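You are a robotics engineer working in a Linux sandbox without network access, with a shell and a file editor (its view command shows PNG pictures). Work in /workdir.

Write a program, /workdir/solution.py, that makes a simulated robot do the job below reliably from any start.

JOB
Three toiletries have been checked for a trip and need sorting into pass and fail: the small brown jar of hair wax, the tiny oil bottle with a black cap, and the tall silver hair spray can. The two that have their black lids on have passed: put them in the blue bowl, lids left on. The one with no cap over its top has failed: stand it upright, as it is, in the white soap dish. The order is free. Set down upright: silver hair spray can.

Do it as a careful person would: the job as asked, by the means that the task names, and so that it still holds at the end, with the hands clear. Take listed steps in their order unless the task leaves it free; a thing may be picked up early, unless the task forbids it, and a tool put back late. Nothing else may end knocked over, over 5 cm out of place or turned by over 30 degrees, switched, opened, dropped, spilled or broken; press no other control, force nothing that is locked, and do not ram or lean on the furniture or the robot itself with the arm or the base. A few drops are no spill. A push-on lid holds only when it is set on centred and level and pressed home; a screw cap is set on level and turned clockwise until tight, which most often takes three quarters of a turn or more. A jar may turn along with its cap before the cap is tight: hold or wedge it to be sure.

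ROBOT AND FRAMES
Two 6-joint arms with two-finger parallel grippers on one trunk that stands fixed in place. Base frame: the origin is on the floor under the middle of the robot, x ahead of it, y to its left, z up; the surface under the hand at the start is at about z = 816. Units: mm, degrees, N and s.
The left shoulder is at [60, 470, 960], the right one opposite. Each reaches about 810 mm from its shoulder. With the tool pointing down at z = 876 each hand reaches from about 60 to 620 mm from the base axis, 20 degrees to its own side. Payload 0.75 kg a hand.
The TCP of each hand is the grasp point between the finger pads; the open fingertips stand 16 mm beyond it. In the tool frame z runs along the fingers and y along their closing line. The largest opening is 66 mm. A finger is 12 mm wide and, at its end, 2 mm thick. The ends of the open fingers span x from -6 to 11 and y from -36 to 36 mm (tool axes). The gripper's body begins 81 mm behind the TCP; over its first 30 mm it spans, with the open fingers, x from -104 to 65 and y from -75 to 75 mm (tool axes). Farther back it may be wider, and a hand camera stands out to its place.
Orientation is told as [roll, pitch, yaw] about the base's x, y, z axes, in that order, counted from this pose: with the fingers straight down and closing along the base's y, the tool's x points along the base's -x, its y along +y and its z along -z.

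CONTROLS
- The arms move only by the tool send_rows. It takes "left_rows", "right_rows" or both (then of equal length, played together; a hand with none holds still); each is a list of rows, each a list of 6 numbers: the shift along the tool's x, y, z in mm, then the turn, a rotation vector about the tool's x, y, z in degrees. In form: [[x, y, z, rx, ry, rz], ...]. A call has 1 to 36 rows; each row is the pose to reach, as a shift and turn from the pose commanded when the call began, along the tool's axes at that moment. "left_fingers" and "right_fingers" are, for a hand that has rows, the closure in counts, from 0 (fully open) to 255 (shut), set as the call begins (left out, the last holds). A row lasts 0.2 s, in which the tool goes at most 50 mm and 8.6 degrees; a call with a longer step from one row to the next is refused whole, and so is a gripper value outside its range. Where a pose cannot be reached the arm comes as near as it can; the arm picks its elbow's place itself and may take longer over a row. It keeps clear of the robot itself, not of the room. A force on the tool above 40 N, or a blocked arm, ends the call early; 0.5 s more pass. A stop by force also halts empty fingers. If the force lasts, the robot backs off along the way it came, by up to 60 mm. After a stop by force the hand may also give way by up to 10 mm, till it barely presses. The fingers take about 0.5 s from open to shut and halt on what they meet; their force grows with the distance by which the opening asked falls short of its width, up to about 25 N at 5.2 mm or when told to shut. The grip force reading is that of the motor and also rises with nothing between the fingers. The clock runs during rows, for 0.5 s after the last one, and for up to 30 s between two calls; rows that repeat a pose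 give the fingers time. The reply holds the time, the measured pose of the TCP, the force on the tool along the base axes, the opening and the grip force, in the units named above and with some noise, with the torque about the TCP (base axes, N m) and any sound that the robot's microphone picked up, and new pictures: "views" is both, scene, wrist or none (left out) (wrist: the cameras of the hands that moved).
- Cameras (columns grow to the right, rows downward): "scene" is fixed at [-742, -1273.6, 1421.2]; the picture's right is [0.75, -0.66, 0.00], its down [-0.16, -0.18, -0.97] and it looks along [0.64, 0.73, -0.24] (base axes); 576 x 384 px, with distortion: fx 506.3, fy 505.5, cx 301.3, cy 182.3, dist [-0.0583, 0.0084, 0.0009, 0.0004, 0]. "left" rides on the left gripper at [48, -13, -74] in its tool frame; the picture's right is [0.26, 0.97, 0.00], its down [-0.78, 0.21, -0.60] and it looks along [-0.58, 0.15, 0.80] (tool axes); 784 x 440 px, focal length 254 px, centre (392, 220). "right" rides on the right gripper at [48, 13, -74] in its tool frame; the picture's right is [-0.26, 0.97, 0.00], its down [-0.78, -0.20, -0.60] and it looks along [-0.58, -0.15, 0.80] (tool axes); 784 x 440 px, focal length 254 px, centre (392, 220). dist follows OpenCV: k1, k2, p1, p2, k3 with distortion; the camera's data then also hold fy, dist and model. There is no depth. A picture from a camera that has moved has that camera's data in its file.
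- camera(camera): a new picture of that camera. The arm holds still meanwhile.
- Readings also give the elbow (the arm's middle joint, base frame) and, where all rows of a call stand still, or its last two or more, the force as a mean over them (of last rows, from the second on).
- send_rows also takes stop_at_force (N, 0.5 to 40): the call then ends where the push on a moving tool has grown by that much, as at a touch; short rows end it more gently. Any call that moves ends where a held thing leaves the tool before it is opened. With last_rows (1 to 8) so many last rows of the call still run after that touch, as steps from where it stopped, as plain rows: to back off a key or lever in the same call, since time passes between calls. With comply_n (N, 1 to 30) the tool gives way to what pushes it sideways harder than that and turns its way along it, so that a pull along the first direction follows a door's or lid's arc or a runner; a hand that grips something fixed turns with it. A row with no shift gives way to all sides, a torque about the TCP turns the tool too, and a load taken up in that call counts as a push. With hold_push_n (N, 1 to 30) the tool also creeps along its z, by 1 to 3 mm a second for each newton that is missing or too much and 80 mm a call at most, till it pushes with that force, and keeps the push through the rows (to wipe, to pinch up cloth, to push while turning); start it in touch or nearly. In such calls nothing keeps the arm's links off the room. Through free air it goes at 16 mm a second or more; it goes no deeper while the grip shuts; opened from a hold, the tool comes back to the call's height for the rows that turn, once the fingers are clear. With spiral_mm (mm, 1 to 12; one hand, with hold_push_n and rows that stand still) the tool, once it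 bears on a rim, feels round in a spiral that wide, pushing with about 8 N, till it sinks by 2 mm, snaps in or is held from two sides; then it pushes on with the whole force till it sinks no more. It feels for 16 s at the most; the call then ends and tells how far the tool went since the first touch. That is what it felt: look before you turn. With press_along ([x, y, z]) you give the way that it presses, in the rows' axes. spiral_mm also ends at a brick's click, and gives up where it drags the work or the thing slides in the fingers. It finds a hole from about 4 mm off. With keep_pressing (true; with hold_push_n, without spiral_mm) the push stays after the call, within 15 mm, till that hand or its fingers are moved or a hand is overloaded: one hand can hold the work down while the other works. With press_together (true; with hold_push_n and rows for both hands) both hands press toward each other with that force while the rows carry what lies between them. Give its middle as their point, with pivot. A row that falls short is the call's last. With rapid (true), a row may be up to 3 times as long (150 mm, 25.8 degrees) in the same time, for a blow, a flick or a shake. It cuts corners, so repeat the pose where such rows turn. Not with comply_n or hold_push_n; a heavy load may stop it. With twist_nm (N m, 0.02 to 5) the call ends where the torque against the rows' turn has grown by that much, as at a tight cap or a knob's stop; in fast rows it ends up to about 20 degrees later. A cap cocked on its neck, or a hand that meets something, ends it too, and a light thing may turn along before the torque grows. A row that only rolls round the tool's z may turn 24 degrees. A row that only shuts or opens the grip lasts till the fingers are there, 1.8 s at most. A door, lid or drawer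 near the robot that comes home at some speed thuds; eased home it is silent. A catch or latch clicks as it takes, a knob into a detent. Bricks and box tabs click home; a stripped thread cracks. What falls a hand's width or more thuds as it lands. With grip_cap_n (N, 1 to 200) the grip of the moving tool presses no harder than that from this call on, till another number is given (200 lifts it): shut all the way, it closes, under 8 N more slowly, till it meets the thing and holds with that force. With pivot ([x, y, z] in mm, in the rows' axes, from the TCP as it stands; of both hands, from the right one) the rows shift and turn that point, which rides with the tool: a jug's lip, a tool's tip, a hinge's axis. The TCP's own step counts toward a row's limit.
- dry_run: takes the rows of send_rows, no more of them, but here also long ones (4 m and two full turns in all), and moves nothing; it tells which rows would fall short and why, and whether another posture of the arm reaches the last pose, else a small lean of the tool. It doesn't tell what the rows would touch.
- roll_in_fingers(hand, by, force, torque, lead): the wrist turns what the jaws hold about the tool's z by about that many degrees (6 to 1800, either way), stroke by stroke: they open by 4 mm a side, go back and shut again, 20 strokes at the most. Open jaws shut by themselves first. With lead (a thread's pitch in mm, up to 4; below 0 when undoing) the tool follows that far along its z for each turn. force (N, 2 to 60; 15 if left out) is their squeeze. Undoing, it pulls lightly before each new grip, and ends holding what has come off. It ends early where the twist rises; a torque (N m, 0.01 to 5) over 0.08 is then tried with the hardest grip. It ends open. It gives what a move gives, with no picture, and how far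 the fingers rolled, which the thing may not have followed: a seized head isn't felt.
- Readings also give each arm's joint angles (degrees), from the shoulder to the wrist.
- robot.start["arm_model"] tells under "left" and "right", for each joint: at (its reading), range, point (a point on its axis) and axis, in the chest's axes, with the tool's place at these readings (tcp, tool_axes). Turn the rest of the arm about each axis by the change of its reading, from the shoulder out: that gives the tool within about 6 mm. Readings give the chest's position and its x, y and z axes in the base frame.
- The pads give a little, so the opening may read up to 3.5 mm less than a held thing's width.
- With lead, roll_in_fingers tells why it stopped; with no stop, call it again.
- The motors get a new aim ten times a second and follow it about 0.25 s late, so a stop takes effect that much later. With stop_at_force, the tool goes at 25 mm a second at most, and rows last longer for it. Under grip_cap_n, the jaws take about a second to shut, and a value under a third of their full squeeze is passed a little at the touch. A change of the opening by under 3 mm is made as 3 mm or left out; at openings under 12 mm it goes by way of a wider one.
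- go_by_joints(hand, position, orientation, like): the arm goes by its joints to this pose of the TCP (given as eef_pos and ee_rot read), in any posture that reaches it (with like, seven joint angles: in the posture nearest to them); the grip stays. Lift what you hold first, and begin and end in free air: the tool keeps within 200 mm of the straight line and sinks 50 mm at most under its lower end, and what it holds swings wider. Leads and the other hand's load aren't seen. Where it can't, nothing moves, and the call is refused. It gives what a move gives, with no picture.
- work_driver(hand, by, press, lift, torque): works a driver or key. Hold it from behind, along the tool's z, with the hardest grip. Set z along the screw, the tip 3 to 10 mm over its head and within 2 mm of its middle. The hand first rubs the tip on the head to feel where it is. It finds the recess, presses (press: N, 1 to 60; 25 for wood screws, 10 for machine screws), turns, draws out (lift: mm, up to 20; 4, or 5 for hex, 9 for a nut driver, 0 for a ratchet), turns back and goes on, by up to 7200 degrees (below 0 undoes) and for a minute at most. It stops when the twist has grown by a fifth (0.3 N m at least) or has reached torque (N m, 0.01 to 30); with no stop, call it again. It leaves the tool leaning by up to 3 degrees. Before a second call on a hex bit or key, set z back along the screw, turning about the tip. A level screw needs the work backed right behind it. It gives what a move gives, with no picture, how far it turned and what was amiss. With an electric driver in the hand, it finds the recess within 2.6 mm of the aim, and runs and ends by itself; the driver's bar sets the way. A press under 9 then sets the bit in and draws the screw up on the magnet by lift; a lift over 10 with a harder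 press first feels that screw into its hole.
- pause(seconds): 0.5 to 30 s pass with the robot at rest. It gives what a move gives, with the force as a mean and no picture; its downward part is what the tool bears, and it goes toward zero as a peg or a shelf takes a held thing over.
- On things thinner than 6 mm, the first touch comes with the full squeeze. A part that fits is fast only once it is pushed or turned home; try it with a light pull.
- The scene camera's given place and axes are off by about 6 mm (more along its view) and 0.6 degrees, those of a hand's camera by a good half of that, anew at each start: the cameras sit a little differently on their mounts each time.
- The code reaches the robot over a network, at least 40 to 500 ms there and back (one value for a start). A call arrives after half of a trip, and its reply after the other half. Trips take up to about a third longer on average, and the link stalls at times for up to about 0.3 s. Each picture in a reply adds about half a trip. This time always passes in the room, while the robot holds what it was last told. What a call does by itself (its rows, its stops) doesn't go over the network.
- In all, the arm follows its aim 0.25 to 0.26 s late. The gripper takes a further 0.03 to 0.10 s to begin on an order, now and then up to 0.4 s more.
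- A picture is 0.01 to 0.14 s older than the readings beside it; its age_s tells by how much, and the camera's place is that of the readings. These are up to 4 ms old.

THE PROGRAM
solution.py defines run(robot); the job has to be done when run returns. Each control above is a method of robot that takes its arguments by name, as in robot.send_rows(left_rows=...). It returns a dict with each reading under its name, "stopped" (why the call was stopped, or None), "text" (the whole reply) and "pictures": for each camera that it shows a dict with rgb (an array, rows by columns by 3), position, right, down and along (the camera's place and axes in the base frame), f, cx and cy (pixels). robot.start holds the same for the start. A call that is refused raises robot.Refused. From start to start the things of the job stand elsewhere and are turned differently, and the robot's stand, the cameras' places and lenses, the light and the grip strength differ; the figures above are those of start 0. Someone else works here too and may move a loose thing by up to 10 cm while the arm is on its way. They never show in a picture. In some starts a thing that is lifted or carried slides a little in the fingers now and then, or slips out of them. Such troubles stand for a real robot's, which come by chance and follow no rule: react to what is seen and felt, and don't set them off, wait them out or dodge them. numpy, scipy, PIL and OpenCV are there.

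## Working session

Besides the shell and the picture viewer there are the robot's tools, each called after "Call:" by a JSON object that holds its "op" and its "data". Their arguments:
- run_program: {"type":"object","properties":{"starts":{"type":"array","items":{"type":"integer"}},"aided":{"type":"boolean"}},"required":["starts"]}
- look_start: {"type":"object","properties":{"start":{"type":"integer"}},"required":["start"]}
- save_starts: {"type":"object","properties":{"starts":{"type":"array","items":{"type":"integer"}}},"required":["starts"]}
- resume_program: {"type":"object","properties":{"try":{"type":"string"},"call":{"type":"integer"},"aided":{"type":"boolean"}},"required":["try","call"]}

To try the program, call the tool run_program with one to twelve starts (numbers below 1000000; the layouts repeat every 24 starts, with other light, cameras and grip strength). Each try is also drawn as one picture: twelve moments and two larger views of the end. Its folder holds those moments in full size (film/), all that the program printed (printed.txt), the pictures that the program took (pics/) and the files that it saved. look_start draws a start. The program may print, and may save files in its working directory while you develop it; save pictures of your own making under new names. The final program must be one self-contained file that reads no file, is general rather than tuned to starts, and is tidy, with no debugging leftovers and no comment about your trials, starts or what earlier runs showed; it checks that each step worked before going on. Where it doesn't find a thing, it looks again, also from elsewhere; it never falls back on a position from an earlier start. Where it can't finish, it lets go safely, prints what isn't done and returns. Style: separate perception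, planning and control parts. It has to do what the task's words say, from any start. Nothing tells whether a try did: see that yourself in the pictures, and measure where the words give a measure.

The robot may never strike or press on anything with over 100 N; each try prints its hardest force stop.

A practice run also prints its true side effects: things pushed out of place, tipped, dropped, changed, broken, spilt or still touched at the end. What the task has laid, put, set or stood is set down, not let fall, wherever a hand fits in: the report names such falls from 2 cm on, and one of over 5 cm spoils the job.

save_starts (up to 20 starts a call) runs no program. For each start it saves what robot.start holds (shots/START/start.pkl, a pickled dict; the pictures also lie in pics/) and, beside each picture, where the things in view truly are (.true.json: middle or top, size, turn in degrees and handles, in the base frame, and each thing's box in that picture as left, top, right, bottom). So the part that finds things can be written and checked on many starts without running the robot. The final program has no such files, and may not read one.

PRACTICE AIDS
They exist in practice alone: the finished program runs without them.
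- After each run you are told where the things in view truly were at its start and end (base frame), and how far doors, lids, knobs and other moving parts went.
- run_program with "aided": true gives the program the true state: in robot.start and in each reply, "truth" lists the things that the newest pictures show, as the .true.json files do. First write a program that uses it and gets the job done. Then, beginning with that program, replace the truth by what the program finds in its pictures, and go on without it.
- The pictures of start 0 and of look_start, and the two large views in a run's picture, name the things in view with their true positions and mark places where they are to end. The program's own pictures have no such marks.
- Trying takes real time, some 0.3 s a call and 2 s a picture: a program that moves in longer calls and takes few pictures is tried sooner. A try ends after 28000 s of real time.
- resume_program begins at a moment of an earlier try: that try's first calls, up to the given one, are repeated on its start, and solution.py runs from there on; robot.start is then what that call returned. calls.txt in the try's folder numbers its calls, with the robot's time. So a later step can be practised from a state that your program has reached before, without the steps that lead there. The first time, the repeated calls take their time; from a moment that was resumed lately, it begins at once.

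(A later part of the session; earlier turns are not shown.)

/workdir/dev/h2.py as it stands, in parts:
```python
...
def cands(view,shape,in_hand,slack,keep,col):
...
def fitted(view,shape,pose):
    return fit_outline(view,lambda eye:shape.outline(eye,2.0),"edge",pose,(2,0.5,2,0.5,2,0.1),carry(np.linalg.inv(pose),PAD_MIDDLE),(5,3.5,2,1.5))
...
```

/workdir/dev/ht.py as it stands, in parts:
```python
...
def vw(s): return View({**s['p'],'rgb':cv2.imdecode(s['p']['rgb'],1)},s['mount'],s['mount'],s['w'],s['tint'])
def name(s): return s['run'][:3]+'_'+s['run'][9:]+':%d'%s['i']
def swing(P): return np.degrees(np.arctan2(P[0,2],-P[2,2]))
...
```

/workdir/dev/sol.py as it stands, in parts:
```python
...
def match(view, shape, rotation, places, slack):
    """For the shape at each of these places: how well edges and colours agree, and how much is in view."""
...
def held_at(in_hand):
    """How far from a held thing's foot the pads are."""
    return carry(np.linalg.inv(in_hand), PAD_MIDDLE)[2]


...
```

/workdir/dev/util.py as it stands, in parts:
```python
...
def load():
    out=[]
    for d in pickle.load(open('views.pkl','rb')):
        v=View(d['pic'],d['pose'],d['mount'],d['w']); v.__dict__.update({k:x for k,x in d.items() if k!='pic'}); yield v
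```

```bash
cd /workdir; cat src/30_perception.py
```

```text
# ---------------------------------------------------------------- perception

DIRECTIONS = 16
FINGER_EDGE = np.array([[14.4, 44.5, -10.0], [8.6, 33.3, 17.3], [-1.4, 33.0, 16.6], [-10.5, 35.4, -10.0]])
FINGER_BACK = np.array([[-27.0, 39.8, -60.0], [-22.0, 38.0, -85.0], [5.0, 85.0, -85.0], [16.0, 86.0, -52.0],
                        [15.0, 72.0, -33.0], [17.5, 51.0, -24.0]])
PAD_MIDDLE = np.array([2.5, 0.0, 0.0])
FULL_OPENING = 66.0


def sample(image, pixels):
    """The image's values at these (column, row) places, interpolated."""
    flat = pixels.reshape(-1, pixels.shape[-2], 2).astype(np.float32)
    values = cv2.remap(image, flat, None, cv2.INTER_LINEAR, borderMode=cv2.BORDER_REPLICATE)
    return values.reshape(pixels.shape[:-1] + image.shape[2:])


def blurred(image, sigma):
    return cv2.GaussianBlur(image, (0, 0), sigma)


class View:
    """A hand camera's picture with the camera's pose, and the cues that are drawn from it.

    tint: the camera's colour cast; if not given, it is taken from the picture's bright half.
    """

    def __init__(self, picture, pose, mount, opening, tint=None):
        self.rgb = np.ascontiguousarray(picture["rgb"], np.uint8)
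        self.focal = picture["f"]
        self.centre = np.array([picture["cx"], picture["cy"]]) - 0.5
        self.pose = pose
        self.free = self._fingerless = self._free_of_fingers(mount, opening)
        smooth = blurred(self.rgb.astype(np.float32), 1.0)
        grey = smooth.mean(axis=2)
        bright = self.free & (grey >= np.median(grey[self.free]))
        white = np.median(smooth[bright], axis=0)
        self.tint = white / white.mean() if tint is None else tint
        self.tones = self._tones(self.rgb.astype(np.float32) / (white.mean() * self.tint))
        self.colours = self._colours(blurred(self.tones, 1.3))
        self._cues = {}

    @property
    def eye(self):
        return self.pose[:3, 3]

    def pixels(self, in_camera):
        return in_camera[..., :2] / np.maximum(in_camera[..., 2:], 5.0) * self.focal + self.centre

    def in_camera(self, points):
        return (points - self.eye) @ self.pose[:3, :3]

    def rays(self, pixels):
        return np.c_[(pixels - self.centre) / self.focal, np.ones(len(pixels))] @ self.pose[:3, :3].T

    def on_level(self, pixels, height):
        """Where the rays through these pixels meet a level plane; far away if they do not point down."""
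        rays = self.rays(pixels)
        return self.eye + rays * ((height - self.eye[2]) / np.minimum(rays[:, 2:], -1e-3))

    def cells(self, in_camera):
        """The rows and columns of these points, and whether the picture shows these places."""
        pixels = self.pixels(in_camera)
        column = np.clip(pixels[..., 0] + 0.5, 0, self.free.shape[1] - 1).astype(np.intp)
        row = np.clip(pixels[..., 1] + 0.5, 0, self.free.shape[0] - 1).astype(np.intp)
        return row, column, self.free[row, column] & (in_camera[..., 2] > 20)

    def shows(self, points):
        return self.cells(self.in_camera(points))[2]

    def seen_from(self, pose):
        """The same picture, as if the camera had this pose."""
        other = copy.copy(self)
        other.pose = pose
        return other

    def without(self, solids):
        """The same view, less what these solids cover; each is given by points of its surface."""
        covered = np.zeros(self.free.shape, np.uint8)
        for seen in map(self.in_camera, solids):
            corners = np.round(self.pixels(seen[seen[:, 2] > 8])).astype(np.int32)
            if len(corners) > 2:
                cv2.fillConvexPoly(covered, cv2.convexHull(corners), 1)
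        part = copy.copy(self)
        part.free = self.free & (cv2.dilate(covered, np.ones((9, 9), np.uint8)) == 0)
        return part

    def _free_of_fingers(self, mount, opening):
        covered = np.zeros(self.rgb.shape[:2], np.uint8)
        for side in (-1, 1):
            corners = (np.vstack([FINGER_EDGE, FINGER_BACK]) + [0, (opening - FULL_OPENING) / 2, 0]) * [1, side, 1]
            outline = self.pixels(carry(np.linalg.inv(mount), corners))
            cv2.fillPoly(covered, [np.round(outline).astype(np.int32)], 1)
        covered[[0, -1]] = covered[:, [0, -1]] = 1
        return cv2.dilate(covered, np.ones((7, 7), np.uint8)) == 0

    @staticmethod
    def _tones(balanced):
        """Lightness, redness and blueness on a log scale; all are zero on the white counter."""
        red, green, blue = np.moveaxis(np.log((balanced + 0.15) / 1.15), 2, 0)
        return np.dstack([(red + green + blue) / 3, red - green, blue - (red + green) / 2]).astype(np.float32)

    @staticmethod
    def _colours(tones):
        light, red, blue = np.moveaxis(tones, 2, 0)
        plain = ramp(np.hypot(red, blue), 0.11, 0.06)
        bluish = ramp(blue - red, 0.1, 0.2) * ramp(light, -0.9, -0.6)
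        return {"black": ramp(light, -0.35, -0.6) * ramp(np.hypot(red, blue), 0.2, 0.12),
                "warm": ramp(red - blue, 0.04, 0.12) * ramp(light, 0.05, -0.05),
                "blue": bluish,
                "grey": plain * ramp(light, -0.95, -0.7) * ramp(light, 0.05, -0.1),
                "pale": plain * ramp(light, -0.6, -0.35),
                "ground": np.maximum(plain * ramp(light, -0.55, -0.35), bluish)}

    def cue(self, kind, slack):
        """For each direction, how surely a sharp edge (or bright ridge) lies within slack pixels."""
        if (kind, 0) not in self._cues:
            strength, normal = self._edges() if kind == "edge" else self._ridges()
            strength = np.where(self._fingerless, 255 * strength ** 2 / (1 + strength ** 2), 0).astype(np.float32)
            agreements = (ramp(np.cos(2 * (normal - np.float32(np.pi * k / DIRECTIONS))), 0.72, 0.92)
                          for k in range(DIRECTIONS))
            self._cues[kind, 0] = [(strength * agreement).astype(np.uint8) for agreement in agreements]
        if (kind, slack) not in self._cues:
            window = cv2.getStructuringElement(cv2.MORPH_ELLIPSE, (2 * slack + 1, 2 * slack + 1))
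            self._cues[kind, slack] = np.array([cv2.dilate(layer, window) for layer in self._cues[kind, 0]])
        return self._cues[kind, slack]

    def _edges(self):
        def slopes(sigma):
            smooth = blurred(self.tones, sigma)
            dx, dy = (cv2.Sobel(smooth, -1, a, 1 - a, scale=1 / 8) for a in (1, 0))
            xx, yy, xy = (dx * dx).sum(2), (dy * dy).sum(2), (dx * dy).sum(2)
            return np.sqrt(xx + yy), 0.5 * np.arctan2(2 * xy, xx - yy)
        (fine, normal), (broad, _) = slopes(1.1), slopes(3.0)
        return np.maximum(fine - broad, 0) / 0.011, normal

    def _ridges(self):
        smooth = blurred(self.tones[..., 0], 1.7)
        xx, yy, xy = (-cv2.Sobel(smooth, -1, a, b) for a, b in ((2, 0), (0, 2), (1, 1)))
        normal = 0.5 * np.arctan2(2 * xy, xx - yy)
        pixels, across = np.indices(normal.shape)[::-1].transpose(1, 2, 0), np.dstack([np.cos(normal), np.sin(normal)])
        light = blurred(self.tones[..., 0], 1.0)
        beside = np.maximum(sample(light, pixels + 3.5 * across), sample(light, pixels - 3.5 * across))
        return np.maximum(light - beside, 0) / 0.018, normal

    def trace(self, kind, pixels, normals, reach):
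        """From each pixel along its normal: the way to the likeliest edge or ridge, and its weight."""
        offsets = np.arange(-2 * reach - 5, 2 * reach + 5.01, 0.5)
        across = pixels[:, None] + offsets[:, None] * normals[:, None]
        along = normals[:, None, ::-1] * [1, -1]
        profile = np.mean([sample(self.tones, across + k * along) for k in (-2, -1, 0, 1, 2)], axis=0)
        if kind == "ridge":
            light = ndimage.gaussian_filter1d(profile[..., 0], 2.0, axis=1)
            crest = light - np.maximum(np.roll(light, 7, axis=1), np.roll(light, -7, axis=1))
            crest = ndimage.maximum_filter1d(crest, 3, axis=1)
            strength = np.maximum(-ndimage.gaussian_filter1d(light, 2.0, axis=1, order=2), 0) * 4 / 0.006
            strength *= ramp(crest, 0.0, 0.015)
        elif kind == "blue":
            strength = np.maximum(ndimage.gaussian_filter1d(profile @ [0, 1, -1], 2.0, axis=1, order=1), 0) / 0.01
        else:
            slope = ndimage.gaussian_filter1d(np.exp(profile), 1.6, axis=1, order=1) * 2
            strength = np.maximum(slope[..., 0], 0) / 0.06 if kind == "dark" else np.linalg.norm(slope, axis=2) / 0.02
        left, middle, right = strength[:, :-2], strength[:, 1:-1], strength[:, 2:]
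        peaks = np.where((middle >= left) & (middle > right), middle, 0)
        best = np.argmax(np.sqrt(peaks) * np.exp(-0.5 * (offsets[1:-1] / reach) ** 2), axis=1)[:, None]
        a, b, c, peak = (np.take_along_axis(v, best, 1)[:, 0] for v in (left, middle, right, peaks))
        way = offsets[1 + best[:, 0]] + np.clip(0.25 * (a - c) / np.minimum(a - 2 * b + c, -1e-6), -0.25, 0.25)
        return way, peak ** 2 / (1 + peak ** 2)


def fit_outline(view, outline, kind, pose, spread, pivot, reaches, start=None):
    """Moves a pose till its outline lies on the picture's edges; gives it with the share that does.

    The share counts for less where it all lies on one side.
    spread: how far the given pose may be off, as three shifts and three turns about the pivot.
    """
    change, share = np.zeros(6), 0.0
    if start is not None:
        change[:3] = start[:3, 3] - pose[:3, 3]
    centre = carry(pose, pivot)

    def moved():
        return shifted(turn_about(centre, turn(change[3:])) @ pose, change[:3])

    for reach in reaches:
        now = moved()
        points, normals = outline(carry(np.linalg.inv(now), view.eye))
        points, normals = carry(now, points), normals @ now[:3, :3].T
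        shown = view.shows(points) if kind != "dark" else np.ones(len(points), bool)
        if shown.sum() < 12:
            return now, 0.0
        points, normals = points[shown], normals[shown]
        seen, across = view.in_camera(points), normals @ view.pose[:3, :3]
        way, weight = view.trace(kind, view.pixels(seen), unit(across[:, :2]), reach)
        gain = normals * (view.focal / seen[:, 2] / np.linalg.norm(across[:, :2], axis=1))[:, None]
        slopes = np.c_[gain, np.radians(np.cross(points - centre - change[:3], gain))]
        step, prior = np.zeros(6), np.diag(1 / np.square(spread))
        for _ in range(4):
            trust = weight / (1 + ((way - slopes @ step) / (0.5 * reach)) ** 2) ** 2 * min(1, 60 / len(way))
            step = np.linalg.solve((slopes.T * trust) @ slopes + prior, slopes.T @ (trust * way) - prior @ change)
        change += step
        hits = weight * (np.abs(way - slopes @ step) < 1.2)
        share = hits.mean() * ramp(np.linalg.norm(hits @ unit(across[:, :2])) / (hits.sum() + 1e-6), 1.0, 0.65)
    return moved(), share


def measure_mount(view, mount):
    """The camera's true pose in the tool frame, from the outline of the open fingertips; or None."""
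    parts = np.linspace(0.1, 0.9, 12)[:, None]
    edges = [(*(FINGER_EDGE[i:i + 2] * [1, side, 1]), side) for side in (-1, 1) for i in range(3)]
    points = np.vstack([a + parts * (b - a) for a, b, _ in edges])
    tangents = np.repeat([side * (b - a) for a, b, side in edges], len(parts), axis=0)

    def outline(eye):
        return points, unit(np.cross(tangents, eye - points))

    tool = view.pose @ np.linalg.inv(mount)
    steps = np.arange(-12, 12.1, 1.0)
    shifts = np.stack(np.meshgrid(steps, steps, steps), -1).reshape(-1, 3)
    seen = view.in_camera(carry(tool, points)[::2] + shifts[:, None])
    normals = unit((outline(mount[:3, 3])[1][::2] @ mount[:3, :3])[:, :2])
    outside, inside = (sample(view.tones[..., 0].copy(), view.pixels(seen) + k * normals) for k in (2.5, -2.5))
    start = shifted(tool, shifts[np.clip(outside - inside, -0.5, 0.5).sum(axis=1).argmax()])
    found, share = fit_outline(view, outline, "dark", tool, (4, 4, 4, 0.2, 0.2, 0.2),
                               mount[:3, 3], (3, 2, 1.5, 1), start)
    return np.linalg.inv(found) @ view.pose if share > 0.7 else None


def straight_lines(view):
    """The picture's straight lines, each as the normal of its plane through the eye, and their weights."""
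    found = cv2.createLineSegmentDetector().detect(cv2.cvtColor(view.rgb, cv2.COLOR_RGB2GRAY))[0]
    ends = np.zeros((0, 2, 2)) if found is None else found.reshape(-1, 2, 2)
    length = np.linalg.norm(ends[:, 0] - ends[:, 1], axis=1)
    column, row = ends.mean(axis=1).astype(int).T
    keep = (length > 20) & view.free[row.clip(0, view.free.shape[0] - 1), column.clip(0, view.free.shape[1] - 1)]
    return unit(np.cross(view.rays(ends[keep, 0]), view.rays(ends[keep, 1]))), length[keep] / 40


def vote_attitude(planes, weights, covariance, span):
    """The turn, of up to span degrees about each axis, that brings most lines onto the room's axes."""
    steps = np.linspace(-span, span, 2 * int(max(span / 0.8, 4)) + 1)
    turns = np.stack(np.meshgrid(steps, steps, steps), -1).reshape(-1, 3)
    misses = np.degrees(np.abs(turn(turns).astype(np.float32) @ planes.T.astype(np.float32)).min(axis=1))
    cost = 0.25 * ((turns @ np.linalg.inv(covariance)) * turns).sum(axis=1)
    return turns[np.argmax(np.exp(-0.5 * (misses / 0.7) ** 2) @ np.sqrt(weights) - cost)]


def measure_attitude(view, covariance):
    """The turn that the room's lines call for in the view's attitude, and the information behind it."""
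    planes, weights = straight_lines(view)
    best, prior = vote_attitude(planes, weights, covariance, 2.5), np.linalg.inv(covariance)
    for tolerance in (0.8, 0.6, 0.5, 0.4, 0.4):
        turned = planes @ turn(best).T
        axis = np.abs(turned).argmin(axis=1)
        miss, slopes = np.degrees(turned[np.arange(len(axis)), axis]), np.cross(turned, np.eye(3)[axis])
        trust = np.exp(-0.5 * (miss / tolerance) ** 2) * weights / 0.6 ** 2
        information = (slopes.T * trust) @ slopes
        best = best - np.linalg.solve(information + prior, slopes.T @ (trust * miss) + prior @ best)
    return best, information


def match(view, shape, rotation, places, slack):
    """For the shape at each of these places: how well edges and colours agree, and how much is in view."""
    edges, colour, in_view = np.zeros(len(places)), np.ones(len(places)), np.zeros(len(places))
    cue = view.cue(shape.cue, slack)
    origins = view.in_camera(places).astype(np.float32)
    axes = (rotation.T @ view.pose[:3, :3]).astype(np.float32)
    for index, (points, normals, patches, names), azimuth in shape.groups((view.eye - places) @ rotation):
        if not len(points) or not len(patches):
            continue
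        cos, sin = (f(azimuth)[:, None].astype(np.float32) for f in (np.cos, np.sin))
        frames = np.stack([cos * axes[0] + sin * axes[1], cos * axes[1] - sin * axes[0],
                           np.ones_like(cos) * axes[2]], axis=1)
        row, column, shown = view.cells(points.astype(np.float32) @ frames + origins[index, None])
        across = normals.astype(np.float32) @ frames
        angle = np.arctan2(across[..., 1], across[..., 0])
        direction = np.rint(angle * (DIRECTIONS / np.pi)).astype(np.intp) % DIRECTIONS
        edges[index] = (cue[direction, row, column] * shown).sum(axis=1) / 255 / np.maximum(shown.sum(axis=1), 1)
        in_view[index] = shown.mean(axis=1)
        row, column, shown = view.cells(patches.astype(np.float32) @ frames + origins[index, None])
        for name in set(names):
            own = np.array(names) == name
            votes = (view.colours[name][row[:, own], column[:, own]] * shown[:, own]).sum(axis=1)
            colour[index] *= ramp((votes + 0.3) / (shown[:, own].sum(axis=1) + 0.6), -0.2, 0.7)
    return edges, colour, in_view


@dataclass
class Sighting:
    """A fitted pose, how well its outline agrees, how much of it is in view, and what that is worth as proof."""
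    pose: np.ndarray
    quality: float
    in_view: float
    worth: float


def slack_at(view, point, tolerance):
    return int(np.clip(round(tolerance * view.focal / np.linalg.norm(point - view.eye)), 1, 7))


def grounded(view, shape, middles, rotation):
    """For each place of the shape's middle, how surely the counter (or the bowl) shows around it.

    A lying can must have it on both flanks.
    """
    def bare(offsets):
        row, column, shown = view.cells(view.in_camera(middles[:, None] * [1, 1, 0] + [0, 0, COUNTER_Z] + offsets))
        votes = (view.colours["ground"][row, column] * shown).sum(axis=1)
        return ramp((votes + 0.5) / (shown.sum(axis=1) + 1), 0.0, 0.45)

    if shape is CAN and lies(rotation):
        axis, flank = rotation[:, 2], np.cross(rotation[:, 2], UP)
        return np.min([bare([along * axis + side * out * flank for along in (-50, 0, 50) for out in (45, 65)])
                       for side in (-1, 1)], axis=0)
    return bare([(shape.radius + 14) * level(heading) for heading in range(0, 360, 45)])


def refine(view, shape, pose, spread):
    """Fits the shape to the picture from a near guess."""
    distance = np.linalg.norm(shape.middle(pose) - view.eye)
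    step = max(2.0, distance / 130, shape.radius / 16)
    reach = float(np.clip(600 / distance, 2, 5))
    pose, share = fit_outline(view, lambda eye: shape.outline(eye, step), shape.cue, pose, spread,
                              shape.height / 2 * UP, (reach, 0.7 * reach, 1.5, 1.0))
    edges, colour, in_view = match(view, shape, pose[:3, :3], pose[None, :3, 3], slack_at(view, pose[:3, 3], 1.5))
    quality = np.sqrt(share * edges[0]) * colour[0]
    return Sighting(pose, quality, in_view[0], quality * ramp(in_view[0], 0.0, 0.7) ** 0.5)


def grid(centre, span, step):
    """Points this far apart within span (x, y, z) of the centre."""
    axes = [np.arange(-(reach // gap), reach // gap + 1) * gap for reach, gap in zip(span, step * np.array([1, 1, 2]))]
    return centre + np.stack(np.meshgrid(*axes), -1).reshape(-1, 3)


def guesses(view, shape, centre, span, rotations, step, keep, spacing, expected=False):
    """The likeliest poses of the shape, at least spacing apart, with its middle within span (x, y, z) of the centre.

    Unless the thing is expected there, the counter has to show around it.
    """
    middles = grid(centre, span, step)
    middles = middles[np.any([view.shows(middles + part * shape.height * rotations[0][:, 2])
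                              for part in (-0.5, 0, 0.5)] + [view.shows(middles + shape.radius * level(heading))
                                                             for heading in range(0, 360, 90)], axis=0)]
    if not len(middles):
        return []
    slack = slack_at(view, middles[np.linalg.norm(middles - centre, axis=1).argmin()], 0.65 * step)
    scores = []
    for rotation in rotations:
        edges, colour, in_view = match(view, shape, rotation, middles - shape.height / 2 * rotation[:, 2], slack)
        footing = 1.0 if expected else grounded(view, shape, middles, rotation)
        scores.append(edges * colour * ramp(in_view, 0.1, 0.7) ** 0.5 * footing)
    best, scores = np.argmax(scores, axis=0), np.max(scores, axis=0)
    poses = []
    while len(poses) < keep and scores.max() > 0.2:
        middle, rotation = middles[scores.argmax()], rotations[best[scores.argmax()]]
        poses.append(pose_of(middle - shape.height / 2 * rotation[:, 2], rotation))
        scores[np.linalg.norm(middles - middle, axis=1) < spacing] = 0
    return poses


def search(view, shape, centre, span, rotations, step, keep, spread, expected=False):
    """Sightings fitted from the likeliest poses, the best first."""
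    sightings = []
    for pose in guesses(view, shape, centre, span, rotations, step, keep, 3.5 * step, expected):
        sighting = refine(view, shape, pose, spread)
        if not expected:
            sighting.worth *= grounded(view, shape, shape.middle(sighting.pose)[None], sighting.pose[:3, :3])[0]
        sightings.append(sighting)
    return sorted(sightings, key=lambda sighting: -sighting.worth)
```

```bash
cd /workdir; cat src/10_geometry.py src/15_linkage.py src/20_shapes.py; cat dev/logwrap.py; cat dev/n.sh
```

```text
"""Sort three toiletries: the lidded two into the bowl, the open spray can upright into the soap dish.

The parts, in order: geometry, kinematics, shapes, perception, planning, control, and the job itself.
Lengths are in mm and angles in degrees; a pose is a 4 x 4 matrix in the base frame.
"""
import copy
import itertools
from dataclasses import dataclass

import cv2
import numpy as np
from scipy import ndimage, spatial
from scipy.spatial.transform import Rotation

COUNTER_Z = 816.0
HANDS = ("left", "right")
UP = np.array([0.0, 0.0, 1.0])


# ---------------------------------------------------------------- geometry

def pose_of(position=(0, 0, 0), rotation=None):
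    pose = np.eye(4)
    pose[:3, 3] = position
    if rotation is not None:
        pose[:3, :3] = rotation
    return pose


def turn(rotvec):
    return Rotation.from_rotvec(rotvec, degrees=True).as_matrix()


def rotvec_of(rotation):
    return Rotation.from_matrix(rotation).as_rotvec(degrees=True)


def turn_about(point, rotation):
    return pose_of(point - rotation @ point, rotation)


def shifted(pose, by):
    return pose_of(pose[:3, 3] + by, pose[:3, :3])


def backed(tool, by):
    """The tool's pose drawn back along its fingers."""
    return shifted(tool, -by * tool[:3, 2])


def carry(pose, points):
    return points @ pose[:3, :3].T + pose[:3, 3]


def unit(vectors):
    return vectors / np.maximum(np.linalg.norm(vectors, axis=-1, keepdims=True), 1e-9)


def level(heading):
    return np.array([np.cos(np.radians(heading)), np.sin(np.radians(heading)), 0.0])


def heading_of(vector):
    return np.degrees(np.arctan2(vector[1], vector[0]))


def tilt_of(pose):
    return np.degrees(np.arccos(np.clip(pose[2, 2], -1, 1)))


def righted(rotation):
    """The rotation, tipped the shortest way till its z is upright."""
    return turn(unit(np.cross(rotation[:, 2], UP)) * tilt_of(rotation)) @ rotation


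def apart(a, b):
    """The distance between two poses as seen from above."""
    return np.linalg.norm(a[:2, 3] - b[:2, 3])


def leans(pose):
    return tilt_of(pose) > 15


def lies(pose):
    return tilt_of(pose) > 45


def angle_between(a, b):
    return abs((a - b + 180) % 360 - 180)


def ramp(value, low, high):
    return np.clip((value - low) / (high - low), 0, 1)


FINGERS_DOWN = np.diag([-1.0, 1.0, -1.0])


def tool_rotation(heading, lean):
    """Fingers down and closing level, then leaning so that they point toward the heading."""
    return turn(heading * UP) @ turn([0, -lean, 0]) @ FINGERS_DOWN


# ---------------------------------------------------------------- kinematics

class Linkage:
    """An arm's geometry. Its angles: swing, upper arm's rise, elbow bend, forearm roll, wrist bend, tool roll."""

    def __init__(self, model, chest):
        points, readings, ranges = (np.array(model[key], float) for key in ("point", "at", "range"))
        shoulder, elbow, wrist = points[[1, 3, 5]]
        self.shoulder = carry(chest, shoulder)
        self.upper, self.fore, self.hand = (np.linalg.norm(b - a) for a, b in
                                            ((shoulder, elbow), (elbow, wrist), (wrist, np.array(model["tcp"]))))
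        rise = np.degrees(np.arcsin((elbow - shoulder)[2] / self.upper))
        bend = np.degrees(np.arccos(unit(elbow - shoulder) @ unit(wrist - elbow)))
        self.low = np.array([-110, rise + readings[1] - ranges[1, 1], 9, -100, 10, ranges[6, 0] + 15])
        self.high = np.array([110, 150, bend - readings[3] + ranges[3, 1], 100, ranges[5, 1], ranges[6, 1] - 15])

    def angles(self, pose):
        to_wrist = pose[:3, 3] - self.hand * pose[:3, 2] - self.shoulder
        swing = np.arctan2(to_wrist[1], to_wrist[0])
        stretch = (to_wrist @ to_wrist - self.upper ** 2 - self.fore ** 2) / (2 * self.upper * self.fore)
        bend = np.arccos(np.clip(stretch, -1, 1))
        rise = (np.arctan2(to_wrist[2], np.hypot(*to_wrist[:2]))
                + np.arctan2(self.fore * np.sin(bend), self.upper + self.fore * np.cos(bend)))
        own = self._link(swing, rise - bend).T @ pose[:3, :3]
        roll, wrist = np.arctan2(own[1, 2], own[0, 2]), np.arccos(np.clip(own[2, 2], -1, 1))
        return np.degrees([swing, rise, bend, roll, wrist, np.arctan2(own[2, 1], -own[2, 0])])

    def pose(self, angles):
        swing, rise, bend = np.radians(angles[:3])
        forearm = self._link(swing, rise - bend)
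        rotation = forearm @ Rotation.from_euler("ZYZ", angles[3:], degrees=True).as_matrix()
        elbow = self.shoulder + self.upper * self._link(swing, rise)[:, 2]
        return pose_of(elbow + self.fore * forearm[:, 2] + self.hand * rotation[:, 2], rotation)

    def axes(self, angles):
        """The turn of the tool for one degree at each joint, as columns."""
        rotation = self.pose(angles)[:3, :3]
        return np.array([rotvec_of(self.pose(angles + step)[:3, :3] @ rotation.T) for step in np.eye(6)]).T

    @staticmethod
    def _link(swing, rise):
        """Axes of a link: x below it, y to its left, z along it."""
        (c, s), (cr, sr) = (np.cos(swing), np.sin(swing)), (np.cos(rise), np.sin(rise))
        return np.array([[c * sr, -s, c * cr], [s * sr, c, s * cr], [-cr, 0, sr]])

    def leeway(self, angles):
        """Degrees left to the nearest limit of a joint.

        The elbow stays well bent, for a stretched arm reads its friction as force.
        """
        return min((angles - self.low).min(), (self.high - angles).min(), (angles[2] - 26) / 1.5)

    def within_limits(self, angles):
        """The nearest angles that the arm can take; an overstretched arm draws in toward the shoulder."""
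        short = max(0, self.low[2] + 1.5 - angles[2])
        return np.clip(angles + short * np.array([0, 0.5, 1, 0, -0.5, 0]), self.low + 1.5, self.high - 1.5)


# ---------------------------------------------------------------- shapes

class Shape:
    """A thing of the job. Its own frame has the origin in the middle of its foot, and z along its axis."""

    radius = height = 0.0
    surface = np.zeros((1, 3))

    def middle(self, pose):
        return pose[:3, 3] + self.height / 2 * pose[:3, 2]

    def solid(self, pose, grown=0.0):
        """Points of the thing's surface, moved out by so much."""
        points = carry(pose, self.surface)
        return points + grown * unit(points - self.middle(pose))

    def rested(self, pose, support=None, base=COUNTER_Z * UP):
        """The pose raised or lowered till the thing rests on the support that stands at base, or on the counter."""
        points = self.solid(pose) - base
        floor = support.floor_at(np.linalg.norm(points[:, :2], axis=1)) if support else 0.0
        return shifted(pose, (floor - points[:, 2]).max() * UP)

    def distance(self, points):
        """From these points (own frame) to the upright hull of the thing; below zero inside."""
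        beyond = np.c_[self.beside(points[:, :2]), np.abs(points[:, 2] - self.height / 2) - self.height / 2]
        return np.linalg.norm(beyond.clip(min=0), axis=1) + beyond.max(axis=1).clip(max=0)

    def beside(self, places):
        return np.linalg.norm(places, axis=1) - self.radius

    def wall_distance(self, points):
        """From these points (own frame) to what would stop a hand."""
        return self.distance(points)


class RoundShape(Shape):
    """A body of revolution, given by its (radius, height) corners from the foot up.

    colours: bands of its side as (name, from, to); the last one is also its top's.
    grip: the height at which to take it.
    """

    cue = "edge"
    yaws = (0,)

    def __init__(self, name, corners, colours, grip=None):
        self.name, self.colours, self.grip = name, colours, grip
        self.corners = np.array(corners, float)
        self.radius, self.height = self.corners.max(axis=0)
        heights = np.r_[self.corners[:, 1], np.arange(20, self.height, 20)]
        self.surface = np.array([self.radius_at(z) * level(heading) + z * UP
                                 for z in heights for heading in range(0, 360, 30)])
        self._samples = {}

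    @property
    def width(self):
        return 2 * self.radius_at(self.grip)

    def radius_at(self, z):
        return np.interp(z, self.corners[:, 1], self.corners[:, 0], left=-1, right=-1)

    def outline(self, eye, step):
        """Points on the outline as seen from the eye, with their outward normals (own frame).

        Long sides get fewer, so that the ends count as much as they.
        """
        far, azimuth = max(np.hypot(eye[0], eye[1]), 1e-3), np.arctan2(eye[1], eye[0])
        ring = np.vstack([[0, 0], self.corners, [0, self.height]])
        run = np.diff(ring, axis=0)
        out = unit(np.c_[run[:, 1], -run[:, 0]])
        lift = out[:, 1] * (eye[2] - ring[:-1, 1]) - out[:, 0] * ring[:-1, 0]
        rows = []
        for i in range(len(run)):
            if abs(lift[i]) < out[i, 0] * far:
                angle = np.arccos(-lift[i] / (out[i, 0] * far))
                a, b = (np.array([r * np.cos(angle) - far, r * np.sin(angle), z - eye[2]]) for r, z in ring[i:i + 2])
                count = round(min(np.linalg.norm(np.cross(unit(a + b), b - a)), 3 * self.radius) / step + 0.3)
                for part in (np.arange(count) + 0.5) / max(count, 1):
                    rows += [[*(ring[i] + part * run[i]), side * angle, *out[i]] for side in (-1, 1)]
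            if i and run[i - 1, 0] * run[i, 1] > run[i - 1, 1] * run[i, 0]:
                count = max(8, round(2 * np.pi * ring[i, 0] / step))
                for angle in (np.arange(count) + 0.5) * 2 * np.pi / count:
                    a, b = out[i - 1:i + 1, 0] * far * np.cos(angle) + lift[i - 1:i + 1]
                    if a * b < 0:
                        rows.append([*ring[i], angle, *(abs(b) * out[i - 1] + abs(a) * out[i])])
        r, z, angle, out_r, out_z = np.array(rows).reshape(-1, 5).T
        cos, sin = np.cos(angle + azimuth), np.sin(angle + azimuth)
        points, normals = np.c_[r * cos, r * sin, z], unit(np.c_[out_r * cos, out_r * sin, out_z])
        seen = ~self._hidden(points + 0.3 * normals, eye) & ~self._hidden(points + 0.3 * normals, eye, -1)
        return points[seen], normals[seen]

    def _hidden(self, points, eye, way=1):
        sight = points[:, None] + way * np.arange(1, 120, 1.5)[:, None] * unit(eye - points)[:, None]
        return (np.hypot(sight[..., 0], sight[..., 1]) < self.radius_at(sight[..., 2])).any(axis=1)

    def patches(self, eye):
        """Points of known colour on the side that faces the eye, and the names of these colours."""
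        azimuth = np.arctan2(eye[1], eye[0])
        points, names = [], []
        for name, low, high in self.colours if np.hypot(eye[0], eye[1]) > self.radius + 0.2 * abs(eye[2]) else []:
            for z in np.linspace(low, high, 3):
                for angle in azimuth + np.radians([-45, 0, 45]):
                    r = self.radius_at(z) + 0.3
                    points.append([r * np.cos(angle), r * np.sin(angle), z])
                    names.append(name)
        name = self.colours[-1][0]
        for angle in np.radians([0, 90, 180, 270]):
            r = 0.6 * self.corners[-1, 0]
            points.append([r * np.cos(angle), r * np.sin(angle), self.height + 0.3])
            names.append(name)
        points = np.array(points)
        seen = ~self._hidden(points, eye)
        return points[seen], [name for name, keep in zip(names, seen) if keep]

    def groups(self, eyes):
        """Sorts many viewpoints into like ones: yields their indices, one eye for all, and their azimuths."""
        offset = eyes - [0, 0, self.height / 2]
        reach = np.linalg.norm(offset, axis=1)
        slope = np.round(np.degrees(np.arccos(offset[:, 2] / reach)) / 4).astype(int)
        size = np.round(np.log(reach) / 0.25).astype(int)
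        keys = 100 * slope + size
        for key in np.unique(keys):
            index = np.flatnonzero(keys == key)
            polar, distance = np.radians(4 * (key // 100)), np.exp(0.25 * (key % 100))
            if key not in self._samples:
                eye = np.array([distance * np.sin(polar), 0, distance * np.cos(polar) + self.height / 2])
                self._samples[key] = (*self.outline(eye, self.radius / 5), *self.patches(eye))
            yield index, self._samples[key], np.arctan2(eyes[index, 1], eyes[index, 0])


class BowlShape(RoundShape):
    """A round shape that is open at the top."""

    inside = np.array([(0, 7), (41, 7), (56, 18), (71, 42), (82, 70.5)])

    def floor_at(self, radius):
        return np.interp(radius, *self.inside.T)

    def wall_distance(self, points):
        radii = np.arange(0, self.inside[-1, 0] + 0.1, 2.0)
        outward, upward = np.hypot(points[:, :1], points[:, 1:2]) - radii, points[:, 2:] - self.floor_at(radii)
        return np.hypot(outward, upward).min(axis=1) - 2

    def holds(self, pose, shape, thing):
        place = carry(np.linalg.inv(pose), shape.middle(thing))
        return np.hypot(*place[:2]) < self.radius - 18 and place[2] < self.height + 15


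class DishShape(Shape):
    """A shallow oblong dish, known by the thin bright lines of its rim and ribs."""

    name = "soap dish"
    cue = "ridge"
    yaws = range(0, 180, 9)
    half, corner = np.array([60.7, 43.1]), 24.0
    radius, height, floor = 68.0, 24.0, 10.0
    ribs, rib_half = (-30.9, -10.3, 10.3, 30.9), 21.0

    def __init__(self):
        rim = self.outline(200 * UP, 15.0)[0]
        self.surface = np.vstack([rim, rim * [1, 1, 0]])

    def beside(self, places):
        return np.linalg.norm((np.abs(places) - self.half + self.corner).clip(min=0), axis=1) - self.corner - 2

    def floor_at(self, radius):
        return np.full_like(radius, self.floor)

    def holds(self, pose, shape, thing):
        foot = carry(np.linalg.inv(pose), thing[:3, 3])
        return tilt_of(thing) < 6 and np.all(np.abs(foot[:2]) < self.half - shape.radius - 10)

    def outline(self, eye, step):
        angle = np.radians(np.arange(0.5, 360, 1.0))
        circle = np.c_[np.cos(angle), np.sin(angle)]
        rim = np.sign(circle) * (self.half - self.corner) + self.corner * circle
        rim = np.vstack([rim, rim[:1]])
        way = np.r_[0, np.cumsum(np.linalg.norm(np.diff(rim, axis=0), axis=1))]
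        stops = np.arange(0, way[-1] - 1, step)
        here, ahead = (np.column_stack([np.interp(stops + on, way, axis) for axis in rim.T]) for on in (0, 0.5))
        points = [[*point, self.height] for point in here]
        tangents = [[*tangent, 0] for tangent in ahead - here]
        for x in self.ribs:
            for y in np.arange(-self.rib_half + step / 2, self.rib_half, step):
                points.append([x, y, self.floor])
                tangents.append([0, 1, 0])
        points = np.array(points)
        return points, unit(np.cross(tangents, eye - points))

    def patches(self, eye):
        points = np.array([[x, y, self.floor] for x in (-40, -20, 0, 20, 40) for y in (-15, 15)], float)
        return points, ["pale"] * len(points)

    def groups(self, eyes):
        eye = eyes.mean(axis=0)
        yield np.arange(len(eyes)), (*self.outline(eye, 10.0), *self.patches(eye)), np.zeros(len(eyes))


JAR = RoundShape("hair wax jar", [(24, 0), (25.7, 2), (25.7, 56), (27.7, 56.1), (27.7, 70), (26.3, 71.6)],
                 [("warm", 15, 45), ("black", 60, 69)], grip=38)
BOTTLE = RoundShape("oil bottle", [(14, 0), (15.6, 2), (15.6, 45), (13.8, 50), (10.8, 54.5), (8.5, 57), (8.5, 64),
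                                   (11.6, 64.1), (11.6, 80), (10.2, 81.6)],
                    [("warm", 10, 50), ("black", 68, 79)], grip=37)
CAN = RoundShape("hair spray can", [(22, 0), (23, 1.5), (23, 163), (21.8, 169), (17.9, 177.5), (13, 183),
                                    (13, 188), (1.7, 188.1), (1.7, 191), (7.5, 191.1), (7.5, 201), (6.3, 202.7)],
                 [("grey", 15, 75), ("grey", 100, 160), ("pale", 192, 199)], grip=132)
BOWL = BowlShape("blue bowl", [(35, 0), (58, 15), (74, 40), (84, 70.5)], [("blue", 30, 66)])
DISH = DishShape()

GOALS = {JAR: BOWL, BOTTLE: BOWL, CAN: DISH}
SHAPES = (JAR, CAN, BOTTLE, BOWL, DISH)



# ---- development logger (not part of the final program)
import pickle as _pk, time as _tm, traceback as _tb, sys as _sys, os as _os
_LOG=[]; _VIEWS=[]; _NOTES=[]; _TRUTH={}; _CLOCK=[0.0]
def _note(*a): _NOTES.append('[%d %.0fs] '%(len(_LOG)-1,_CLOCK[0])+' '.join(str(x) for x in a))
def _slim(rep):
    rep=dict(rep)
    tr=rep.get('truth') or []
    for t in tr:
        if isinstance(t,dict) and 'centre' in t: _TRUTH[t['name']]=t
    rep['pictures']={k:{**p,'rgb':cv2.imencode('.png',np.ascontiguousarray(p['rgb']))[1]} for k,p in rep.get('pictures',{}).items() if k!='scene'}
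    return rep
class _Rob:
    def __init__(s,r): s.r=r; s.start=r.start; s.Refused=r.Refused; _LOG.append(('start',{},_slim(r.start)))
    def send_rows(s,**k):
        rep=s.r.send_rows(**k); _CLOCK[0]=rep['clock']; _LOG.append((_sys._getframe(2).f_code.co_name+'<'+_sys._getframe(3).f_code.co_name,k,_slim(rep)))
        if rep['stopped'] or 'out of reach' in rep['text']: _note('STOP',rep['stopped'] or rep['text'][:200].replace('\n',' '))
        return rep
np.set_printoptions(precision=1,suppress=True,linewidth=200)
_TN={JAR:'hair wax tin',BOTTLE:'oil dropper bottle',CAN:'hair spray can',BOWL:'small plastic bowl',DISH:'soap dish'}
_SN={JAR:'jar',BOTTLE:'bot',CAN:'can',BOWL:'bowl',DISH:'dish'}
def _dots(im,view,shape,pose,col):
    pts,_=shape.outline(carry(np.linalg.inv(pose),view.eye),4)
    for u in view.pixels(view.in_camera(carry(pose,pts))):
        if np.abs(u).max()<5000: cv2.circle(im,tuple(int(x) for x in np.round(u)),1,col,-1)
_JOB=[None]; _upd=Scene.update
def _update(self,view,shapes,wanted=(),fallen=False):
    before={_SN[k]:(v,self.trust[k]) for k,v in self.poses.items()}; t=_tm.process_time(); seen=_upd(self,view,shapes,wanted,fallen); im=view.rgb[...,::-1].copy(); txt=[]
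    for sh,P in self.poses.items():
        _dots(im,view,sh,P,(0,255,0) if sh in seen else (0,0,255))
        if sh in wanted or (sh in shapes and (not self.sure(sh) or _SN[sh] not in before or apart(before[_SN[sh]][0],P)>18)):
            e=''
            if _TN[sh] in _TRUTH: e=' e%s'%np.round(sh.middle(P)[:2]-np.array(_TRUTH[_TN[sh]]['centre'][:2])).astype(int)
            txt.append('%s%s %s t%.0f %.2f%s'%(_SN[sh],'' if sh in seen else '?',np.round(P[:3,3]).astype(int),tilt_of(P),self.trust[sh],e))
    for sh in shapes:
        for h in self.hints[sh][-2:]:
            _dots(im,view,sh,h.pose,(0,165,255))
        if self.hints[sh] and not self.sure(sh): h=max(self.hints[sh],key=lambda h:h.worth); txt.append('%s~%s %.2f'%(_SN[sh],np.round(sh.middle(h.pose)[:2]).astype(int),h.worth))
    for u in view.pixels(view.in_camera(COUNTER_CELLS[self._rough>.65])):
        if np.abs(u).max()<5000: cv2.circle(im,tuple(int(x) for x in np.round(u)),1,(255,0,255),-1)
    for arm in _JOB[0].arms:
        if arm.load:
            P=arm.pose@arm.in_hand; _dots(im,view,arm.load,P,(255,255,0)); txt.append('held %s tilt %.1f'%(carry(arm.in_hand,arm.load.grip*UP),tilt_of(P)))
    _VIEWS.append(dict(i=len(_LOG)-1,pose=view.pose,before=before,wanted=[_SN[w] for w in wanted],arms={a.hand:dict(mount=a.calibration.mount,pose=a.pose,load=a.load and _SN[a.load],in_hand=a.in_hand,w=a.opening) for a in _JOB[0].arms},after={_SN[k]:(v,self.trust[k]) for k,v in self.poses.items()}))
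    _os.makedirs('dbg',exist_ok=True); cv2.imwrite('dbg/%03d_%d.jpg'%(len(_LOG)-1,len(_NOTES)),im)
    _note('  look',[_SN[w] for w in wanted],'; '.join(txt),'cpu %.1f'%(_tm.process_time()-t)); return seen
Scene.update=_update
_mv=Arm.move
def _move(self,*w,**k):
    try: _mv(self,*w,**k)
    finally: _note('    mv',self.hand[0],_sys._getframe(1).f_code.co_name,np.round(w[-1][:3,3]).astype(int),'miss',self.miss(w[-1]),'dz %.1f'%(w[-1][2,3]-self.pose[2,3]),'w',self.opening,'Fz',self.upthrust)
Arm.move=_move
def _wrap(name):
    f=getattr(Job,name)
    def g(self,*a,**k):
        _JOB[0]=self
        if name!='find' or not self.scene.sure(a[0]): _note(name.upper(),*[_SN[x] if isinstance(x,Shape) else x.hand if isinstance(x,Arm) else 'h%.0f L%.0f z%.0f'%(x.heading,x.lean,x.height) if isinstance(x,Grasp) else (x.support and _SN[x.support],x.near,x.lying) if isinstance(x,Target) else x for x in a if not isinstance(x,np.ndarray) and not callable(x)])
        try: r=f(self,*a,**k)
        except Setback as e: _note('SETBACK',e); raise
        if name=='survey': _note([(x.calibration.offsets,x.calibration.shift) for x in self.arms])
        return r
    setattr(Job,name,g)
for _n in ('survey','find','pick','approach','put','shove','release','inspect','recover','set_aside','let_go'):
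    if hasattr(Job,_n): _wrap(_n)
_brt=Planner.berth
def _berth(self,arm,*a,**k):
    r=_brt(self,arm,*a,**k)
    if arm.load: _note('   berth %.0f'%r[0],r[1] and (r[1].offset,round(r[1].heading),r[1].tip))
    return r
Planner.berth=_berth
_run=run
def run(robot):
    try: _run(_Rob(robot))
    except BaseException as e:
        _note(_tb.format_exc()); print('CRASH',repr(e)[:200])
    finally:
        _pk.dump(_LOG,open('log.pkl','wb')); _pk.dump(_VIEWS,open('views.pkl','wb')); open('notes.txt','w').write('\n'.join(_NOTES)+'\n')
#!/bin/bash
# notes of run $1 between calls $2 and $3; with a 4th argument also the moves
awk -v a=$2 -v b=$3 '{n=substr($1,2)+0} n>=a && n<=b' /workdir/runs/$1/notes.txt | { [ -n "$4" ] && cat || grep -v "    mv"; } | sed 's/np.float64//g; s/array//g; s/  */ /g; s/ cpu [0-9.]*//; s/(the readings.*//' | cut -c1-190
```

```bash
cd /workdir/dev; cat > h3.py <<'E'
from h2 import *
import time
part=int(sys.argv[1]); R=[]
t=time.time()
for n,s in enumerate(S):
    if n%2!=part: continue
    v=vw(s); sh=SH[s['k']]; ih=s['first']['ih']; rows=[]
    for P0 in [ih]+[c[1] for c in cands(v,sh,ih,4,6,0)]:
        P,q=fitted(v,sh,P0); e,c,iv=match(v,sh,P[:3,:3],P[None,:3,3],2)
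        rows.append(dict(P=P,q=q,e=e[0],c=c[0],iv=iv[0]))
    R.append((n,rows))
pickle.dump(R,open('/tmp/h3_%d.pkl'%part,'wb')); print(len(R),time.time()-t)
E
(OMP_NUM_THREADS=1 python3 h3.py 0 & OMP_NUM_THREADS=1 python3 h3.py 1; wait) 2>&1 | tail
```

```text
356 128.4185712337494
355 130.89885210990906
```

```bash
cd /workdir/dev; cat > h4.py <<'E'
from ht import *
R=dict(sum((pickle.load(open('/tmp/h3_%d.pkl'%p,'rb')) for p in (0,1)),[]))
def ev(rule,label,show=True):
    out={k:[] for k in ('can','jar','bot')}; bad=[]
    for n,s in enumerate(S):
        if s['run'].startswith('012_start240') and 188<s['i']<200: continue
        P=rule(R[n],s); sl=held_at(s['true'])-held_at(s['first']['true']); er=held_at(P)-held_at(s['first']['ih'])-sl
        es=(swing(P)-swing(s['first']['ih']))-(swing(s['true'])-swing(s['first']['true']))
        out[s['k']].append((er,es))
        if abs(er)>6 or abs(es)>8: bad.append('%s %s sl%.0f er%.0f es%.0f'%(name(s),s['k'],sl,er,es))
    print(label,{k:(len(v),np.sqrt(np.mean(np.square(v),axis=0)).round(1).tolist()) for k,v in out.items()},len(bad))
    if show: print('   '+'\n   '.join(bad[:22]))
def old(rows,s):
    if rows[1]['q']>max(1.25*rows[0]['q'],.4): return rows[1]['P']
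    return rows[0]['P'] if rows[0]['q']>.4 else s['first']['ih']
def mk(score,f,least,keep=6):
    def rule(rows,s):
        b=max(rows[1:1+keep],key=score)
        if score(b)>max(f*score(rows[0]),least): return b['P']
        return rows[0]['P'] if rows[0]['q']>.4 else s['first']['ih']
    return rule
if __name__=='__main__':
    ev(old,'old')
    ev(mk(lambda r:r['q'],1.25,.4),'q')
    ev(mk(lambda r:np.sqrt(r['q']*r['e'])*r['c'],1.25,.3),'qec')
    ev(mk(lambda r:np.sqrt(r['q']*r['e']*r['c']),1.2,.35),'qe sqrt c')
E
python3 h4.py | cut -c1-170
```

```text
old {'can': (243, [2.6, 0.4]), 'jar': (238, [1.4, 1.5]), 'bot': (226, [5.4, 1.4])} 29
   011_3:96 bot sl34 er6 es-2
   011_3:104 bot sl35 er6 es-4
   012_240:94 bot sl35 er-34 es-0
   012_240:95 bot sl35 er-35 es-1
   012_727:26 can sl-0 er12 es2
   012_727:27 can sl-0 er12 es1
   012_727:37 can sl-1 er12 es2
   012_964:146 bot sl35 er-35 es-1
   013_736:22 can sl0 er10 es1
   013_736:54 can sl0 er9 es0
   013_736:56 can sl0 er9 es0
   013_736:59 can sl1 er9 es1
   014_109:75 jar sl6 er-6 es-0
   014_109:84 jar sl6 er-7 es1
   014_112:26 can sl17 er9 es1
   014_112:27 can sl17 er9 es1
   014_112:29 can sl20 er10 es0
   014_112:30 can sl20 er10 es0
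   014_112:39 can sl19 er11 es-0
   014_113:166 bot sl1 er-7 es2
   014_113:171 bot sl1 er-7 es2
   015_729:155 bot sl-17 er17 es2
q {'can': (243, [2.7, 0.5]), 'jar': (238, [1.2, 1.2]), 'bot': (226, [4.9, 1.3])} 25
   012_240:94 bot sl35 er-34 es-0
   012_240:95 bot sl35 er-35 es-1
   012_727:24 can sl-0 er12 es1
   012_727:26 can sl-0 er12 es2
   012_727:27 can sl-0 er12 es1
   012_727:37 can sl-1 er12 es2
   012_964:146 bot sl35 er-35 es-1
   013_736:22 can sl0 er10 es1
   013_736:54 can sl0 er9 es0
   013_736:56 can sl0 er9 es0
   013_736:59 can sl1 er9 es1
   014_112:26 can sl17 er9 es1
   014_112:27 can sl17 er9 es1
   014_112:29 can sl20 er10 es0
   014_112:30 can sl20 er10 es0
   014_112:39 can sl19 er11 es-0
   014_113:153 bot sl0 er-6 es1
   014_113:155 bot sl0 er-7 es1
   014_113:157 bot sl1 er-7 es3
   014_113:166 bot sl1 er-7 es2
   014_113:171 bot sl1 er-7 es2
   015_729:155 bot sl-17 er17 es2
qec {'can': (243, [18.9, 3.9]), 'jar': (238, [4.5, 2.5]), 'bot': (226, [9.9, 7.3])} 94
   011_3:137 bot sl0 er52 es21
   011_9:104 bot sl-2 er20 es19
   012_1208:24 can sl5 er-2 es8
   012_1208:89 bot sl-1 er21 es18
   012_1208:97 bot sl-0 er31 es18
   012_240:77 jar sl-0 er38 es7
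   012_240:94 bot sl35 er-1 es16
   012_240:95 bot sl35 er-2 es16
   012_240:131 bot sl2 er38 es15
   012_240:140 bot sl1 er38 es15
   012_485:202 bot sl1 er8 es1
   012_727:22 can sl0 er11 es1
   012_727:24 can sl-0 er12 es1
   012_727:26 can sl-0 er12 es2
   012_727:27 can sl-0 er12 es1
   012_727:37 can sl-1 er12 es2
   012_964:146 bot sl35 er16 es6
   012_964:147 bot sl34 er16 es5
   012_964:149 bot sl35 er14 es5
   012_964:150 bot sl35 er13 es5
   012_964:191 bot sl1 er-5 es-23
   012_964:198 bot sl1 er-5 es-20
qe sqrt c {'can': (243, [15.0, 3.0]), 'jar': (238, [1.2, 1.5]), 'bot': (226, [4.6, 3.5])} 43
   012_240:94 bot sl35 er-1 es16
   012_240:95 bot sl35 er-2 es16
   012_240:140 bot sl1 er38 es15
   012_727:22 can sl0 er11 es1
   012_727:24 can sl-0 er12 es1
   012_727:26 can sl-0 er12 es2
   012_727:27 can sl-0 er12 es1
   012_727:37 can sl-1 er12 es2
   012_964:146 bot sl35 er16 es6
   012_964:149 bot sl35 er14 es5
   012_964:191 bot sl1 er-5 es-23
   013_736:22 can sl0 er10 es1
   013_736:54 can sl0 er9 es0
   013_736:56 can sl0 er9 es0
   013_736:59 can sl1 er9 es1
   013_736:68 can sl-0 er10 es1
   014_109:23 can sl0 er52 es21
   014_109:30 can sl-0 er52 es20
   014_111:104 bot sl-3 er24 es19
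   014_112:24 can sl0 er9 es1
   014_112:26 can sl17 er9 es1
   014_112:27 can sl17 er9 es1
```

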